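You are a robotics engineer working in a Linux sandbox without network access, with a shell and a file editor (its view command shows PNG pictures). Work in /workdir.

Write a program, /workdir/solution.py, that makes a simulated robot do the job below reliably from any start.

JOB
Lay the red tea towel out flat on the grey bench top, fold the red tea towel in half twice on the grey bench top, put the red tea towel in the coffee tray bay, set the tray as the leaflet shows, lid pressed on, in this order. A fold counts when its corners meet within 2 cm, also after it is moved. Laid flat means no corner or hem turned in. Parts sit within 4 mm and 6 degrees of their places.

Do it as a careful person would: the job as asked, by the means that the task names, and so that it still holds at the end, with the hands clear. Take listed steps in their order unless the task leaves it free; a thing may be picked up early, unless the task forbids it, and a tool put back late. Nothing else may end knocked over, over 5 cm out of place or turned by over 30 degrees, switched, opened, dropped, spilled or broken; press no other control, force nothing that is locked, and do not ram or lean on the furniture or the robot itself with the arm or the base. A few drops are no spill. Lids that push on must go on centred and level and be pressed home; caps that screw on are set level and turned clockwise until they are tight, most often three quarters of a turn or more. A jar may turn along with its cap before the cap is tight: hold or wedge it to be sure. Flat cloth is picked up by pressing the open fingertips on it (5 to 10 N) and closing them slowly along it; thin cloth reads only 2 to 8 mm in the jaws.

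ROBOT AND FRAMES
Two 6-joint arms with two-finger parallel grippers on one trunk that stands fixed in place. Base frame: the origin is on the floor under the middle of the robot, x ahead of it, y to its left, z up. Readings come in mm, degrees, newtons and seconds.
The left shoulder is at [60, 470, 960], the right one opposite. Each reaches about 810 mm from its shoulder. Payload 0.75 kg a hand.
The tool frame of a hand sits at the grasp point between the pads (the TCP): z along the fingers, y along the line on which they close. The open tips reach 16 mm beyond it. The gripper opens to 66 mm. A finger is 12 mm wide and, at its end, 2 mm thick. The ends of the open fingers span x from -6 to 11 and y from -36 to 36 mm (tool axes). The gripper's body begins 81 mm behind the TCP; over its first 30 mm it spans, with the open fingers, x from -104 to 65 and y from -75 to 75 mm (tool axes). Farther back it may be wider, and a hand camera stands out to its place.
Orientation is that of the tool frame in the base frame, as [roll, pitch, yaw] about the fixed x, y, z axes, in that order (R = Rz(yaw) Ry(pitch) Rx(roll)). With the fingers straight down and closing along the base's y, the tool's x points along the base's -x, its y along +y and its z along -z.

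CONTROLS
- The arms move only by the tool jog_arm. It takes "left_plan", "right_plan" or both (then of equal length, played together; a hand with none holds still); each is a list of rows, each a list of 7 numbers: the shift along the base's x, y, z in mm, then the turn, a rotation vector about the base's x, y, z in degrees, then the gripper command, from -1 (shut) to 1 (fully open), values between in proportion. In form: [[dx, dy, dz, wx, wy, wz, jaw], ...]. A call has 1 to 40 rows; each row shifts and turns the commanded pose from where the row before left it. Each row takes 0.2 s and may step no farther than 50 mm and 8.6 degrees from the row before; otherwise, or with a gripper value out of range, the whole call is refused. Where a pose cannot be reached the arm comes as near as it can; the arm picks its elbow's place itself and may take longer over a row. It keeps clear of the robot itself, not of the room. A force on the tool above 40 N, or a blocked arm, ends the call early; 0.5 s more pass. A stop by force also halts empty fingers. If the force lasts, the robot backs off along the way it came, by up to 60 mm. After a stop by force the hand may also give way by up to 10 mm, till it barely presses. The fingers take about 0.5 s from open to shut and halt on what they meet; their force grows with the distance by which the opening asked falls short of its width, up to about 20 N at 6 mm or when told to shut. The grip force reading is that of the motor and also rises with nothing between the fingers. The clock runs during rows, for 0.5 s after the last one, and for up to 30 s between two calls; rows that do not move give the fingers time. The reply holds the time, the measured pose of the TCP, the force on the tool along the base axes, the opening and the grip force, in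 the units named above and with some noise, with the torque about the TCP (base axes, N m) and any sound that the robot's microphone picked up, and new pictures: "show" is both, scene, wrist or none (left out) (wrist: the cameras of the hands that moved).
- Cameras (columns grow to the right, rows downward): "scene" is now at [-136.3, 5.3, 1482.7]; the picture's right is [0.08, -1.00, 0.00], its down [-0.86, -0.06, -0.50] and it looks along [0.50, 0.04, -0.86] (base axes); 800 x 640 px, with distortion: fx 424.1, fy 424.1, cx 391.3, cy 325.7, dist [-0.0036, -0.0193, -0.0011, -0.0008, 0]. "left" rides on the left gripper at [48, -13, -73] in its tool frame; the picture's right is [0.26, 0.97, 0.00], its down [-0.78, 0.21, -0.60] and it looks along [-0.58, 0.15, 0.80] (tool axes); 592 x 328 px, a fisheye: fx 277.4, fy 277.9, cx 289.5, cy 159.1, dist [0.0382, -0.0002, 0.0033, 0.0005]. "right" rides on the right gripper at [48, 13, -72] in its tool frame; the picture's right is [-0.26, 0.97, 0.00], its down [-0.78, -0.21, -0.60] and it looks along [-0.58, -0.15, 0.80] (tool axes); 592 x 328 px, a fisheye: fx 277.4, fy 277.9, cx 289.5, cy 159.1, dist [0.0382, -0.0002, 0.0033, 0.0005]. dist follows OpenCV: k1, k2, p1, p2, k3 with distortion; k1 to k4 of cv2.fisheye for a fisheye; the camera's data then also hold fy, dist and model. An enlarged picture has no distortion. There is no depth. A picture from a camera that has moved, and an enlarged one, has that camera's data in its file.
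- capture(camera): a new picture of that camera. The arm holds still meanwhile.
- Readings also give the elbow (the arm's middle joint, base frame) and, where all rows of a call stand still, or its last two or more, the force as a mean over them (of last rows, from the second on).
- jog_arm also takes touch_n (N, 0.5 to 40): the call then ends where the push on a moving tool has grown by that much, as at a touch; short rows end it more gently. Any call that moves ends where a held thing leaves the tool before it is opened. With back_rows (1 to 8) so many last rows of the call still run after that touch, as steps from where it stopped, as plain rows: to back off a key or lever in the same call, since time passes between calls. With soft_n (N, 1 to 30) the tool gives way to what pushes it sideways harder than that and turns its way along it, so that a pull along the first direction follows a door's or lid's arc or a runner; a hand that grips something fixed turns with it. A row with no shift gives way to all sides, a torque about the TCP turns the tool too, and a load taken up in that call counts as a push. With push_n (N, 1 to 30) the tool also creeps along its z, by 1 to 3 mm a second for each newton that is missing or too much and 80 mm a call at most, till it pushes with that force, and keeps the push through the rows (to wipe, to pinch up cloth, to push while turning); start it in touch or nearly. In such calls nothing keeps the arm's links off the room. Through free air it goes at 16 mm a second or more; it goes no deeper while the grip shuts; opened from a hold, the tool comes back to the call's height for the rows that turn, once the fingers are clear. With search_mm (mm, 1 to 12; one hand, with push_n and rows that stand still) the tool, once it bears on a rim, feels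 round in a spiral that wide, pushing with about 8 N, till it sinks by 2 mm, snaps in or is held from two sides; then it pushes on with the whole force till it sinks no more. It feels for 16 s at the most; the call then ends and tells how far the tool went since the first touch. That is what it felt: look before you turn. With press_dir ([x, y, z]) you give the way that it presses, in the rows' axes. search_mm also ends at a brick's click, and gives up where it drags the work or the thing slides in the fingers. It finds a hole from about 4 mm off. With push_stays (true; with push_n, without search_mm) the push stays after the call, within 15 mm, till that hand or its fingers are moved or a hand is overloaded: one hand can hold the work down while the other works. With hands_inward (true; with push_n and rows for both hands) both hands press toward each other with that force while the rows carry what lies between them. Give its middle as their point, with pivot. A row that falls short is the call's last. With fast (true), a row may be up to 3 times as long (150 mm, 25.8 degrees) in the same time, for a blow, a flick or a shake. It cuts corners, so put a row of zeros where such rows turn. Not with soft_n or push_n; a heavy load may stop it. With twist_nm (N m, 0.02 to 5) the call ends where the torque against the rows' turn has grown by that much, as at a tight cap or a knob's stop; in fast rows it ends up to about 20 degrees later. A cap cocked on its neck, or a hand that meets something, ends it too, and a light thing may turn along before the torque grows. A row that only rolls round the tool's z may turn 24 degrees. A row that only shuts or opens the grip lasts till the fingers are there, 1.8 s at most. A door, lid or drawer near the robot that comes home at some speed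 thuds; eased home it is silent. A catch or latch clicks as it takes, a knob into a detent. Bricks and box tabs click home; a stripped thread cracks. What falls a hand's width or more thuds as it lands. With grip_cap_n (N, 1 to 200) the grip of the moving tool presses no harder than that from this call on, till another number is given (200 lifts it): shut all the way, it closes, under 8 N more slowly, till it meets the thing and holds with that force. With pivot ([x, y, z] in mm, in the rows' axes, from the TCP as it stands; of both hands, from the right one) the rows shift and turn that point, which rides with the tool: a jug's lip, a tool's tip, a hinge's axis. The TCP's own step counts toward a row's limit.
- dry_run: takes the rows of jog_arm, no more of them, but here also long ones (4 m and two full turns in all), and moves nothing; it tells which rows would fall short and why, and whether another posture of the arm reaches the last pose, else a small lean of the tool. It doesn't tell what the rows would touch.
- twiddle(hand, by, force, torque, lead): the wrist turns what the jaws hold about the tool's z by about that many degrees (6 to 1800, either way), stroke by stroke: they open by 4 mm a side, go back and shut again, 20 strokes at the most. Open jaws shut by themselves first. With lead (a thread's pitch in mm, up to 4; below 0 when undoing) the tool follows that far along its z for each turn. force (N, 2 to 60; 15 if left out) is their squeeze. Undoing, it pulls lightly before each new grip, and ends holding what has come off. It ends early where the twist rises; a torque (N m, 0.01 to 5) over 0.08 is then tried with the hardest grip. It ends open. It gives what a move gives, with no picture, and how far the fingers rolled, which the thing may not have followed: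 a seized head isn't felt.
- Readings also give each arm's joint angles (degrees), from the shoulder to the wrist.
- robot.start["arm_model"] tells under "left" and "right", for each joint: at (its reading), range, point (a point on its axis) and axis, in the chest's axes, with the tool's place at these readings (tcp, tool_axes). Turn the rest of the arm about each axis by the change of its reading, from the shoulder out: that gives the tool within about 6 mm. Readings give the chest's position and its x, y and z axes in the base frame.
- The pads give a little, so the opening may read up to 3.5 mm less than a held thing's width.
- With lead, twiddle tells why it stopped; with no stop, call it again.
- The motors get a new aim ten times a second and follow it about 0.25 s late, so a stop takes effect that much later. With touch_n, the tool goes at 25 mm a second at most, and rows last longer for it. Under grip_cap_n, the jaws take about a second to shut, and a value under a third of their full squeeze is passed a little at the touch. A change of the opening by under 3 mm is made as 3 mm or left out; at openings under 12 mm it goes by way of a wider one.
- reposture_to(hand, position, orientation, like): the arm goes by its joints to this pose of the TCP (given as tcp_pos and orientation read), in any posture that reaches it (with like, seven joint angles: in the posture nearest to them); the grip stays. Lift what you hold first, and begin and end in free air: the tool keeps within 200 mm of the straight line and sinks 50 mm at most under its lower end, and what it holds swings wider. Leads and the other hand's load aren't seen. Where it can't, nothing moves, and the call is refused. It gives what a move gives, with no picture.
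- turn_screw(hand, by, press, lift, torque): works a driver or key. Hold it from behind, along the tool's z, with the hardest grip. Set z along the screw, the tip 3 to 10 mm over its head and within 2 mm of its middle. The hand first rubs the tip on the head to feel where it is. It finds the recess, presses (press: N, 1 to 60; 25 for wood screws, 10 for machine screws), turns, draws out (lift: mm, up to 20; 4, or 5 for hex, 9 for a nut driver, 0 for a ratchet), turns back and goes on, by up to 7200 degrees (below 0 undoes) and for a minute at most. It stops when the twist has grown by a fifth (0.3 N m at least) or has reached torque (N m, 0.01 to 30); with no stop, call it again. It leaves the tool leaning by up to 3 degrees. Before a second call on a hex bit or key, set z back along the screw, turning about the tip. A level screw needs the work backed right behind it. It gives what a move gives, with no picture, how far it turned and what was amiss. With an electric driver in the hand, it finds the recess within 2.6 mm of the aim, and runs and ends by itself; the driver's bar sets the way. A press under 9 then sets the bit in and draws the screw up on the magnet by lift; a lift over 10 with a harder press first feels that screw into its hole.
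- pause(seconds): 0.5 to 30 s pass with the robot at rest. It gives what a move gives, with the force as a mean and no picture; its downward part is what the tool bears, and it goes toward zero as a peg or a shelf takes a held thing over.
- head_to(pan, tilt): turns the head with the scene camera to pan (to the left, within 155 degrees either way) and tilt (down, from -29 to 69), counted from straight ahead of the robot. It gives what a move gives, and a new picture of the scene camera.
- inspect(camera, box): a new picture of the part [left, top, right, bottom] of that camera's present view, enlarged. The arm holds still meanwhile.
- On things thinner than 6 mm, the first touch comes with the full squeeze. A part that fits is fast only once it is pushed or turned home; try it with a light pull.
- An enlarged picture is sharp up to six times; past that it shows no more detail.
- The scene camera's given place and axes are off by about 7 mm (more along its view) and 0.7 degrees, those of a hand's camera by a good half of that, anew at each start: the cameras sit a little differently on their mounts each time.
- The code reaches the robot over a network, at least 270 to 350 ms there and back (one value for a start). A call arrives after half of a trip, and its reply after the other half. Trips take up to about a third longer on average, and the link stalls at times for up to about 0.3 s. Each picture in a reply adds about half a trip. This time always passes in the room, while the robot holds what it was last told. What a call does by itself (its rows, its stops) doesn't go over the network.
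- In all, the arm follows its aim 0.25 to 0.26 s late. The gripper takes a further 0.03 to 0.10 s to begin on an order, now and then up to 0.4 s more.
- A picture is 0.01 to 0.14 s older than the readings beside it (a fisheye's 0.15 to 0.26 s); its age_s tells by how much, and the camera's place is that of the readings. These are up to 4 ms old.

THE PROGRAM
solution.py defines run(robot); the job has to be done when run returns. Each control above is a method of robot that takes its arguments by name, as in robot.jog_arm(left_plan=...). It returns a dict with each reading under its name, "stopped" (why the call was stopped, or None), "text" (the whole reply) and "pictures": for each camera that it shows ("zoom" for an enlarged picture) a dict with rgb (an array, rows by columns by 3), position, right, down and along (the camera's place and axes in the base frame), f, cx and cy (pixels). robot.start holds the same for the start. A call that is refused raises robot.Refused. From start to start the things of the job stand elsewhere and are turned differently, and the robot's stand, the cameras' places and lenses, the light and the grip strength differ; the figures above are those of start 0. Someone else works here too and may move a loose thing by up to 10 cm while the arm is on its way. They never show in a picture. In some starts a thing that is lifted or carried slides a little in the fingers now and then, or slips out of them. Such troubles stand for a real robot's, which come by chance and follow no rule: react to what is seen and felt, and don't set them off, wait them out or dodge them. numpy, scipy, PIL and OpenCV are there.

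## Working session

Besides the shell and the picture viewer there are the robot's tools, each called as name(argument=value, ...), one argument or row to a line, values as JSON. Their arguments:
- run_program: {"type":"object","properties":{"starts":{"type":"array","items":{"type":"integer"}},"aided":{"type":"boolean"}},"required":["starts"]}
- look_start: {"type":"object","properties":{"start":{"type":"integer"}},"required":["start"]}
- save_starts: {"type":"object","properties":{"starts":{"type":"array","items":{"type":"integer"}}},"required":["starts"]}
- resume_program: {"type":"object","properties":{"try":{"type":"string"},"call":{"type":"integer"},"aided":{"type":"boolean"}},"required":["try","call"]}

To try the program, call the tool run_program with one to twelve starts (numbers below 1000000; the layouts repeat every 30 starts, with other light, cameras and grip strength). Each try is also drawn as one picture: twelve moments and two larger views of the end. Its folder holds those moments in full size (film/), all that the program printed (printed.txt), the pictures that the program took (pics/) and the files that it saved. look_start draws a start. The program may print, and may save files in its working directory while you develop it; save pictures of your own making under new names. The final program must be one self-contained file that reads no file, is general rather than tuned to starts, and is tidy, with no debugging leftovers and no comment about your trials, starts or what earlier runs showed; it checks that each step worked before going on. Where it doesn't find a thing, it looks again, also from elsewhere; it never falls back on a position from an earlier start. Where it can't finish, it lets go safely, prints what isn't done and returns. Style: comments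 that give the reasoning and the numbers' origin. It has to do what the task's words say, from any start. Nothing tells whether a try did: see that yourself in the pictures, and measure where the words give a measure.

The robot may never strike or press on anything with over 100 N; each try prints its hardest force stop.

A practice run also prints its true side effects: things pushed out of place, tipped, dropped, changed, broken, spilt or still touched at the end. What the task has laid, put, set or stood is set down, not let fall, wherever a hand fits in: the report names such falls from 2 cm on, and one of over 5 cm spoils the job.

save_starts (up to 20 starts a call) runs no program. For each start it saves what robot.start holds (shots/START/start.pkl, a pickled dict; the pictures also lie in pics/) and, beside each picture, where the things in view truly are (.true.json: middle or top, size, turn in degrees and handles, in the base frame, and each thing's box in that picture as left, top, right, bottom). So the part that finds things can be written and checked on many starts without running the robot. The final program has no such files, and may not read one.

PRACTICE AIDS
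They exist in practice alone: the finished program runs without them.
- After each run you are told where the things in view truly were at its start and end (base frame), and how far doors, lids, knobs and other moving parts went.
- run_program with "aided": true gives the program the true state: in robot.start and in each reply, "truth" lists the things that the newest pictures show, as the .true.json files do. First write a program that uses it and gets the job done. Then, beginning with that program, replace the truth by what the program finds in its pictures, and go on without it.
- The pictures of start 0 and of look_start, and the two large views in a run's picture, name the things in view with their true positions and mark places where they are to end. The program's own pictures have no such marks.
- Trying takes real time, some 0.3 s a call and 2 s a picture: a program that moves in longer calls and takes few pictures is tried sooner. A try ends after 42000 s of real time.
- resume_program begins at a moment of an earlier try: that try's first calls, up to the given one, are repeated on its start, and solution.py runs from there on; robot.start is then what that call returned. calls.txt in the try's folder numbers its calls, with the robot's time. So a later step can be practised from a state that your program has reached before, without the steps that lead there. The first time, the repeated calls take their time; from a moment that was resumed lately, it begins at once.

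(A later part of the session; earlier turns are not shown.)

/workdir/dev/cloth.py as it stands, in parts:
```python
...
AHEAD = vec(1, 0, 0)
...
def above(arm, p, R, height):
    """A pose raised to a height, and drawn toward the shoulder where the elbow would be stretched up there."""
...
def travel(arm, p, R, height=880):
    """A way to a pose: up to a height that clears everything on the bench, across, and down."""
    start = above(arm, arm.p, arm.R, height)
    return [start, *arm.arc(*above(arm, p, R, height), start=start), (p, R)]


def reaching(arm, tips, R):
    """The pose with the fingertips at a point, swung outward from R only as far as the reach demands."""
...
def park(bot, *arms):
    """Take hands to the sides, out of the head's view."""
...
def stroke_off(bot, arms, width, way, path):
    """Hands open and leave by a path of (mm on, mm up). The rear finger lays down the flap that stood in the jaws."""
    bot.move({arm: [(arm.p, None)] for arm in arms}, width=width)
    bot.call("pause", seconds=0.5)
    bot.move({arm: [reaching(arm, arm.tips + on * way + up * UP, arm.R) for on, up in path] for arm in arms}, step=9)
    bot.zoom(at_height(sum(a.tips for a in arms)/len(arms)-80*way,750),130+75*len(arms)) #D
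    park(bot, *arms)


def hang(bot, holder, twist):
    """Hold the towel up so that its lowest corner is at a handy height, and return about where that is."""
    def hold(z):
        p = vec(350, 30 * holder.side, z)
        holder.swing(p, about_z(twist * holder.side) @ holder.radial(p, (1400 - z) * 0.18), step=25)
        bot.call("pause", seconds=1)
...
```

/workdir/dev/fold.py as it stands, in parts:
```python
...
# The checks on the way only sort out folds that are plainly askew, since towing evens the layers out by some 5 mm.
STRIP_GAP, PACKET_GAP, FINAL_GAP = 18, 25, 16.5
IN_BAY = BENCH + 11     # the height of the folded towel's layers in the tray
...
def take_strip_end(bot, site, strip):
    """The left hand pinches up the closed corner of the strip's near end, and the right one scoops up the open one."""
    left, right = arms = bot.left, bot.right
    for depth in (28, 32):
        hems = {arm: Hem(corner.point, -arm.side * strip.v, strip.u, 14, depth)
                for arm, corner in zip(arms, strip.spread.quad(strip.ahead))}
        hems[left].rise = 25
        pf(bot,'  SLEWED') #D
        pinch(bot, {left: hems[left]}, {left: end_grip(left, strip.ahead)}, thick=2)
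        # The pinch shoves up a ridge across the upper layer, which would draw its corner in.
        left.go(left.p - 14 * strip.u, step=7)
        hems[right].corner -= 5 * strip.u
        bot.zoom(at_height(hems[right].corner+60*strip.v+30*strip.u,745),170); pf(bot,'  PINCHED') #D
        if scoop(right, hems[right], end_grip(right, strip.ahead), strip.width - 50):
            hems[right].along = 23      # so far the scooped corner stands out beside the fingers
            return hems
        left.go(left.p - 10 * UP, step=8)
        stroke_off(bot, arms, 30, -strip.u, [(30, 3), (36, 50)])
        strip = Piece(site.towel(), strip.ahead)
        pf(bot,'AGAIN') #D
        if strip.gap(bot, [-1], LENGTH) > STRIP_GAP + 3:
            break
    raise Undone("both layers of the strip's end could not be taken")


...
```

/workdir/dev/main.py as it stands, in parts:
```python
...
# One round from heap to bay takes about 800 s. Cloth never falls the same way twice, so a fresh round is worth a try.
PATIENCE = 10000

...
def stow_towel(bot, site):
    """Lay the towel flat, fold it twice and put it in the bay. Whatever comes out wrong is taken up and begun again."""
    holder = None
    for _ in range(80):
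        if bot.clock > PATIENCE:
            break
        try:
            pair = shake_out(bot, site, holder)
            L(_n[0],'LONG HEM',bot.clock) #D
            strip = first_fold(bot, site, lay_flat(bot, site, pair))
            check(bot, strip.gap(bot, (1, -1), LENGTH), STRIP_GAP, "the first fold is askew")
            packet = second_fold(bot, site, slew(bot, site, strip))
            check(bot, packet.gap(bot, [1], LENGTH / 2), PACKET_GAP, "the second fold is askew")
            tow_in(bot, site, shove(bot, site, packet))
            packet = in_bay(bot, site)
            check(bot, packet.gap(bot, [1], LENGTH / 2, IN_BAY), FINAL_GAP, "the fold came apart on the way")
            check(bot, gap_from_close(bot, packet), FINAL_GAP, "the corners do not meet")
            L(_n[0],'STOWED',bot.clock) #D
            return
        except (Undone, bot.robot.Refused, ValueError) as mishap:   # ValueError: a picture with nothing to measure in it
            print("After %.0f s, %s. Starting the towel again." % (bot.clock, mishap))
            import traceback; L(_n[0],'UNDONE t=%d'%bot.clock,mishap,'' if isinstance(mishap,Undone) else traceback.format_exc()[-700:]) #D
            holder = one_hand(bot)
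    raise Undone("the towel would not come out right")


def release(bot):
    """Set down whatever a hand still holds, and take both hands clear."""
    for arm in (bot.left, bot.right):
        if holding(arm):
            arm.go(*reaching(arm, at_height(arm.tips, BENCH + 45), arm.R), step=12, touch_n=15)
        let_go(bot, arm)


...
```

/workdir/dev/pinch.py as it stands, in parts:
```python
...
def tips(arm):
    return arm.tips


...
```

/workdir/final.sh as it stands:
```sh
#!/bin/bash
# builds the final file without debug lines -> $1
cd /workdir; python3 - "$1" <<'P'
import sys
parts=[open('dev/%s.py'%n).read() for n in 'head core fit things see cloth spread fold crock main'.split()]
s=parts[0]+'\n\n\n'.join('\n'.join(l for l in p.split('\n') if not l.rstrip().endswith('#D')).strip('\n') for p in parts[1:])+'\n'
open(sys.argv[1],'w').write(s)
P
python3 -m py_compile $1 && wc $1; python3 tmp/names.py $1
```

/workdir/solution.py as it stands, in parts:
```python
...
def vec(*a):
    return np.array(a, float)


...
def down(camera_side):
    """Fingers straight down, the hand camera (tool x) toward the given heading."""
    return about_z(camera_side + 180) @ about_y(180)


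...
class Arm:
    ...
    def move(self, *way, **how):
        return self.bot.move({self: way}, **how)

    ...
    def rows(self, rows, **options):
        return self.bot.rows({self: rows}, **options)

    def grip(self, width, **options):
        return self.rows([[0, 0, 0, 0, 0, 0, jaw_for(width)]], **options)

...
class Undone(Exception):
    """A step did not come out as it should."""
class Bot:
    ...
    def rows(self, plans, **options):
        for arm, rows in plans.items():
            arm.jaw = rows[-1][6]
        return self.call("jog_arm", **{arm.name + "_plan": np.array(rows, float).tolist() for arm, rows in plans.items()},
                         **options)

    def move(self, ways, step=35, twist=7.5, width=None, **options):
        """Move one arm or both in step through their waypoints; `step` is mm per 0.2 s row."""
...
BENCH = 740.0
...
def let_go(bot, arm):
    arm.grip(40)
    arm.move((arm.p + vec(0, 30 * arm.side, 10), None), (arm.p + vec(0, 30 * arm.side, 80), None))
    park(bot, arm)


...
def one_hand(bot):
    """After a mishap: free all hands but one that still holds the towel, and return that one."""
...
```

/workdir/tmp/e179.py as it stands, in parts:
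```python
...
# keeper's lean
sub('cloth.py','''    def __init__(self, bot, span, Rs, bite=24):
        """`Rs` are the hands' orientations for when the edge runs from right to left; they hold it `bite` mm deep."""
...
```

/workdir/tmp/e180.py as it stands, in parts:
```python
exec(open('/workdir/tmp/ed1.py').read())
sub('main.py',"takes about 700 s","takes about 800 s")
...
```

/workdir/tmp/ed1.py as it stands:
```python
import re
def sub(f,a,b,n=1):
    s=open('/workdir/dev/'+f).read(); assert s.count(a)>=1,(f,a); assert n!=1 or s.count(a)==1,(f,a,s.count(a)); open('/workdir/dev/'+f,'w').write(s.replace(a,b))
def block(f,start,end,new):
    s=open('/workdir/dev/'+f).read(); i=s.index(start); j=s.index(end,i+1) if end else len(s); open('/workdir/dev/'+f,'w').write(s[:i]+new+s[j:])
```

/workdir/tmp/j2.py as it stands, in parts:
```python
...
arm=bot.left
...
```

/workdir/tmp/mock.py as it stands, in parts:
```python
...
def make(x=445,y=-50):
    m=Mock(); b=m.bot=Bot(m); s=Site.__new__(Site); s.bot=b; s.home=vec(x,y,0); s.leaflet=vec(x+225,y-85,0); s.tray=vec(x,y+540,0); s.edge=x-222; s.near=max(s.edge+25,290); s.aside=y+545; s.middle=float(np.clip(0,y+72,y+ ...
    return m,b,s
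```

View /workdir/tmp/m.png

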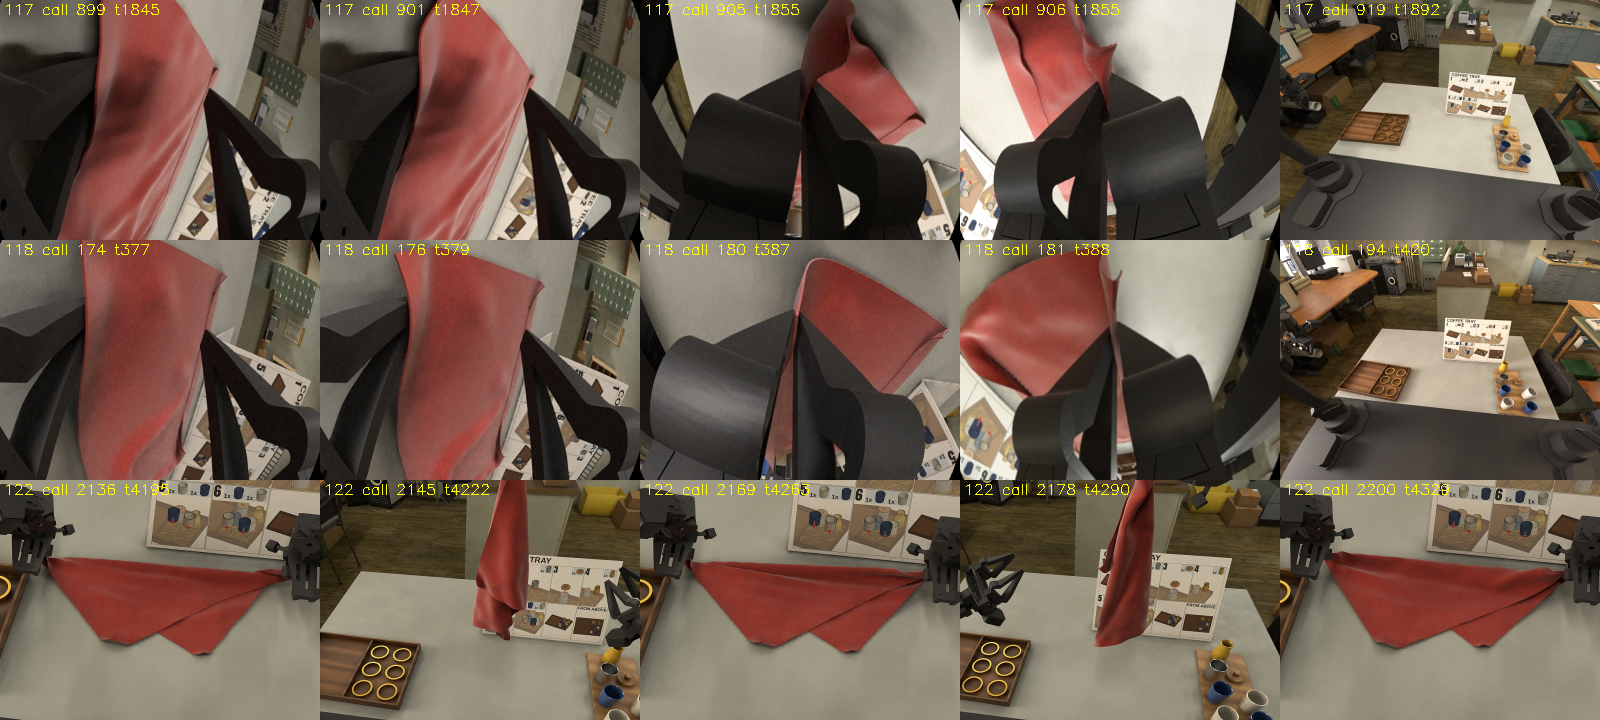

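```bash
cd /workdir && cat > tmp/e181.py <<'E'
exec(open('/workdir/tmp/ed1.py').read())
sub('cloth.py',"""130+75*len(arms)) #D
    park(bot, *arms)""","""130+75*len(arms)) #D
    # Cloth that stayed on a hand would be carried off the bench. So the jaws open wide above it, and then feel for cloth.
    bot.move({arm: [above(arm, arm.p, arm.R, 870)] for arm in arms})
    for jaw in (1, -1):
        bot.rows({arm: [[0, 0, 0, 0, 0, 0, jaw]] * 6 for arm in arms})
    if any(map(holding, arms)):
        raise Undone("the towel stayed on a hand")
    bot.move({arm: [(arm.p, None)] for arm in arms}, width=width)
    park(bot, *arms)""")
sub('main.py',"    holder = None\n","    holder = last = None\n")
sub('main.py',"""            holder = one_hand(bot)
""","""            holder, again, last = one_hand(bot), str(mishap) == last, str(mishap)
            if again and last == "the towel is not in sight":
                raise
            if again and holder and holder.tips[2] < BENCH + 60:    # the same hold would end the same way once more
                let_go(bot, holder)
                holder = None
""")
sub('main.py',"PATIENCE = 10000","PATIENCE = 13000")
sub('main.py',"(0, 5))","(0, 3))")
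sub('fold.py',"= 18, 25, 16.5","= 20.5, 25, 18.5")
sub('fold.py',"STRIP_GAP + 3:","STRIP_GAP:")
E
python3 tmp/e181.py && ./final.sh solution.py && diff tmp/final_180.py solution.py | grep -c '^[<>]'
cat > tmp/kf4.py <<'E'
exec(open('/workdir/tmp/mock.py').read())
m,b,s=make(445,-50); arms=b.left,b.right
def low():
    b.move({a:travel(a,*reaching(a,vec(540,170*a.side,755),down(90*a.side))) for a in arms})
_h=holding; holding=lambda a:False
low(); stroke_off(b,arms,16,AHEAD,[(22,0),(38,3),(38,40)]); print('free',b.right.p.round(),b.right.width)
holding=lambda a:a.jaw<-.9 and a.side<0
low()
try: stroke_off(b,arms,16,AHEAD,[(22,0),(38,3),(38,40)])
except Undone as e: print(e,b.right.p.round())
faults=iter(["no tip","no tip","the towel is not in sight","the towel is not in sight"])
def shake_out(bot,site,holder):
    print('holder',holder and holder.name); f=next(faults)
    if f=="no tip": low(); b.right.grip(0)
    raise Undone(f)
try: stow_towel(b,s)
except Undone as e: print('stop:',e); release(b)
E
timeout 40 python3 tmp/kf4.py 2>&1 | grep -v LIMIT | tail -14; grep -c "#D\|_Cut\|truth" solution.py; sed -n '/^def stow_towel/,/^def release/p' solution.py | tail -14
```

```text
  2295  15595 113695 solution.py
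unused globals {'run', 'ring'}
unused methods []
unused attrs set()
long lines 0 130
24
free [ 291. -681. 1022.] 16.0
the towel stayed on a hand [ 580. -169.  882.]
holder None
After 44 s, no tip. Starting the towel again.
holder right
After 60 s, no tip. Starting the towel again.
holder None
After 75 s, the towel is not in sight. Starting the towel again.
holder None
After 86 s, the towel is not in sight. Starting the towel again.
stop: the towel is not in sight
1
            check(bot, gap_from_close(bot, packet), FINAL_GAP, "the corners do not meet")
            return
        except (Undone, bot.robot.Refused, ValueError) as mishap:   # ValueError: a picture with nothing to measure in it
            print("After %.0f s, %s. Starting the towel again." % (bot.clock, mishap))
            holder, again, last = one_hand(bot), str(mishap) == last, str(mishap)
            if again and last == "the towel is not in sight":
                raise
            if again and holder and holder.tips[2] < BENCH + 60:    # the same hold would end the same way once more
                let_go(bot, holder)
                holder = None
    raise Undone("the towel would not come out right")


def release(bot):
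```

```bash
cd /workdir && grep -n "#D\|_Cut\|truth\|^BAY_HALF\|^BAY\b" solution.py | cut -c1-130; timeout 20 python3 - <<'E'
import glob,cv2,numpy as np
ims=[]
for s in (115,121,124,125,126):
    im=cv2.imread('/workdir/runs/180_start%d/film.png'%s); h,w=im.shape[:2]
    im=im[int(h*.58):]; ims.append(cv2.resize(im,(900,int(900*im.shape[0]/w)),interpolation=cv2.INTER_AREA))
ims.append(ims[0]*0)
cv2.imwrite('/workdir/tmp/m.png',np.vstack([np.hstack(ims[i:i+2]) for i in (0,2,4)]))
E
```

```text
577:BAY, BAY_HALF = vec(0, 84, TRAY_FLOOR), vec(123, 96)
1002:    # Some corners are hidden, so the truth lies between the greatest distance seen and the greatest that the hems allow.
```

View /workdir/tmp/m.png

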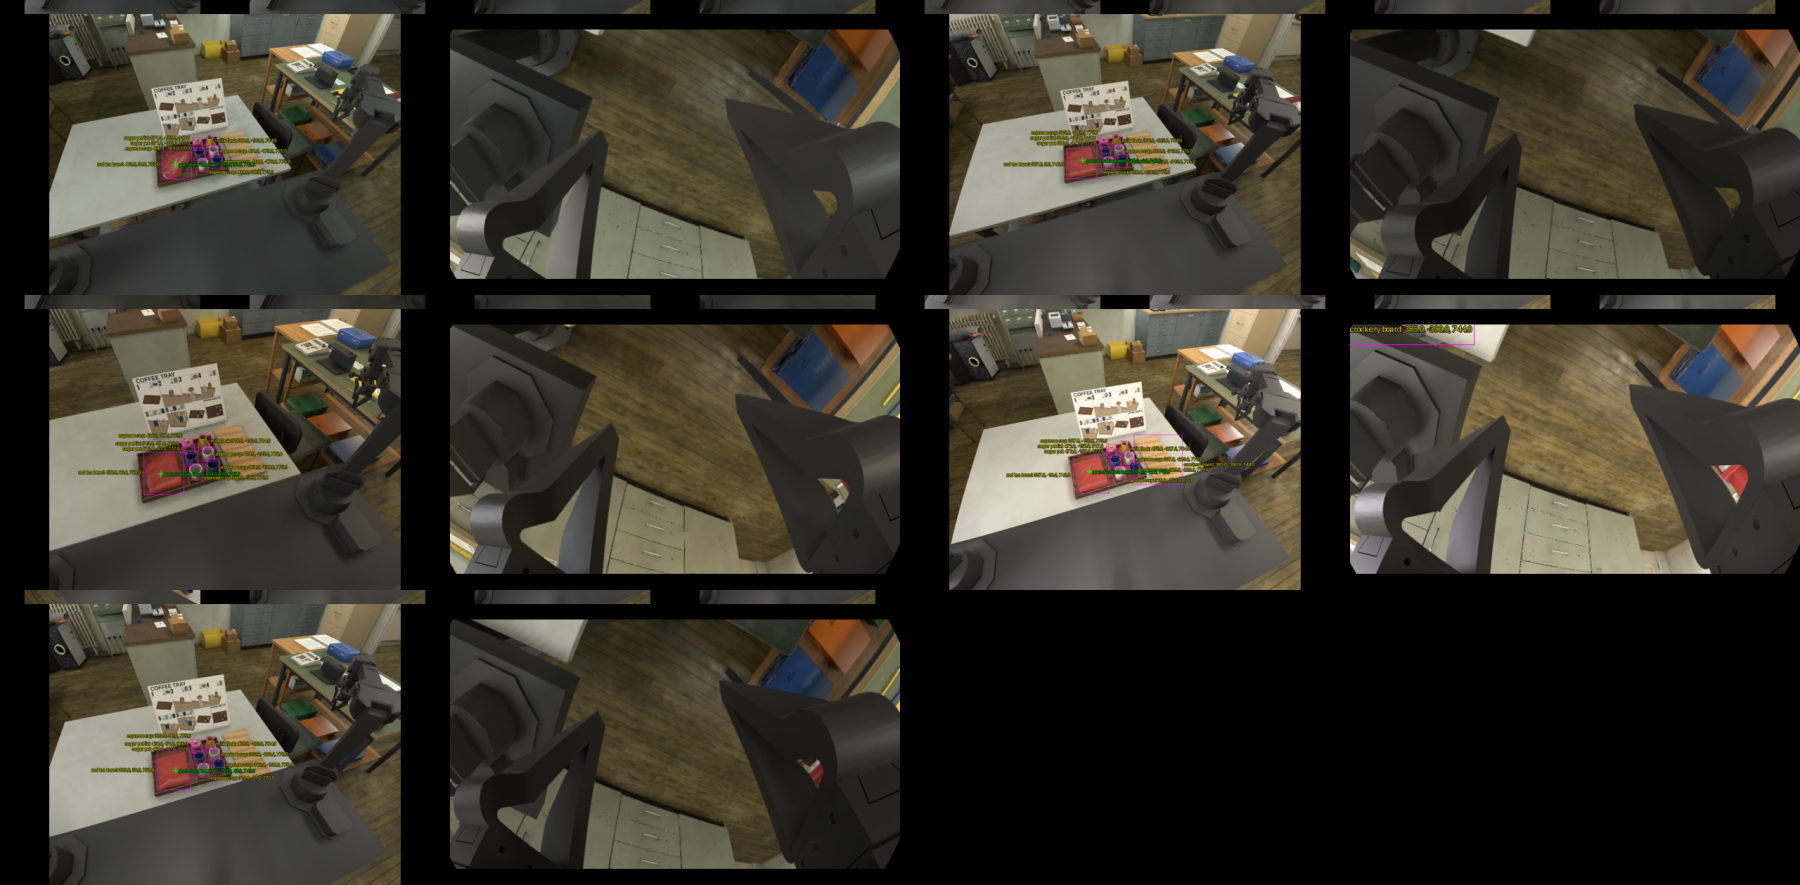

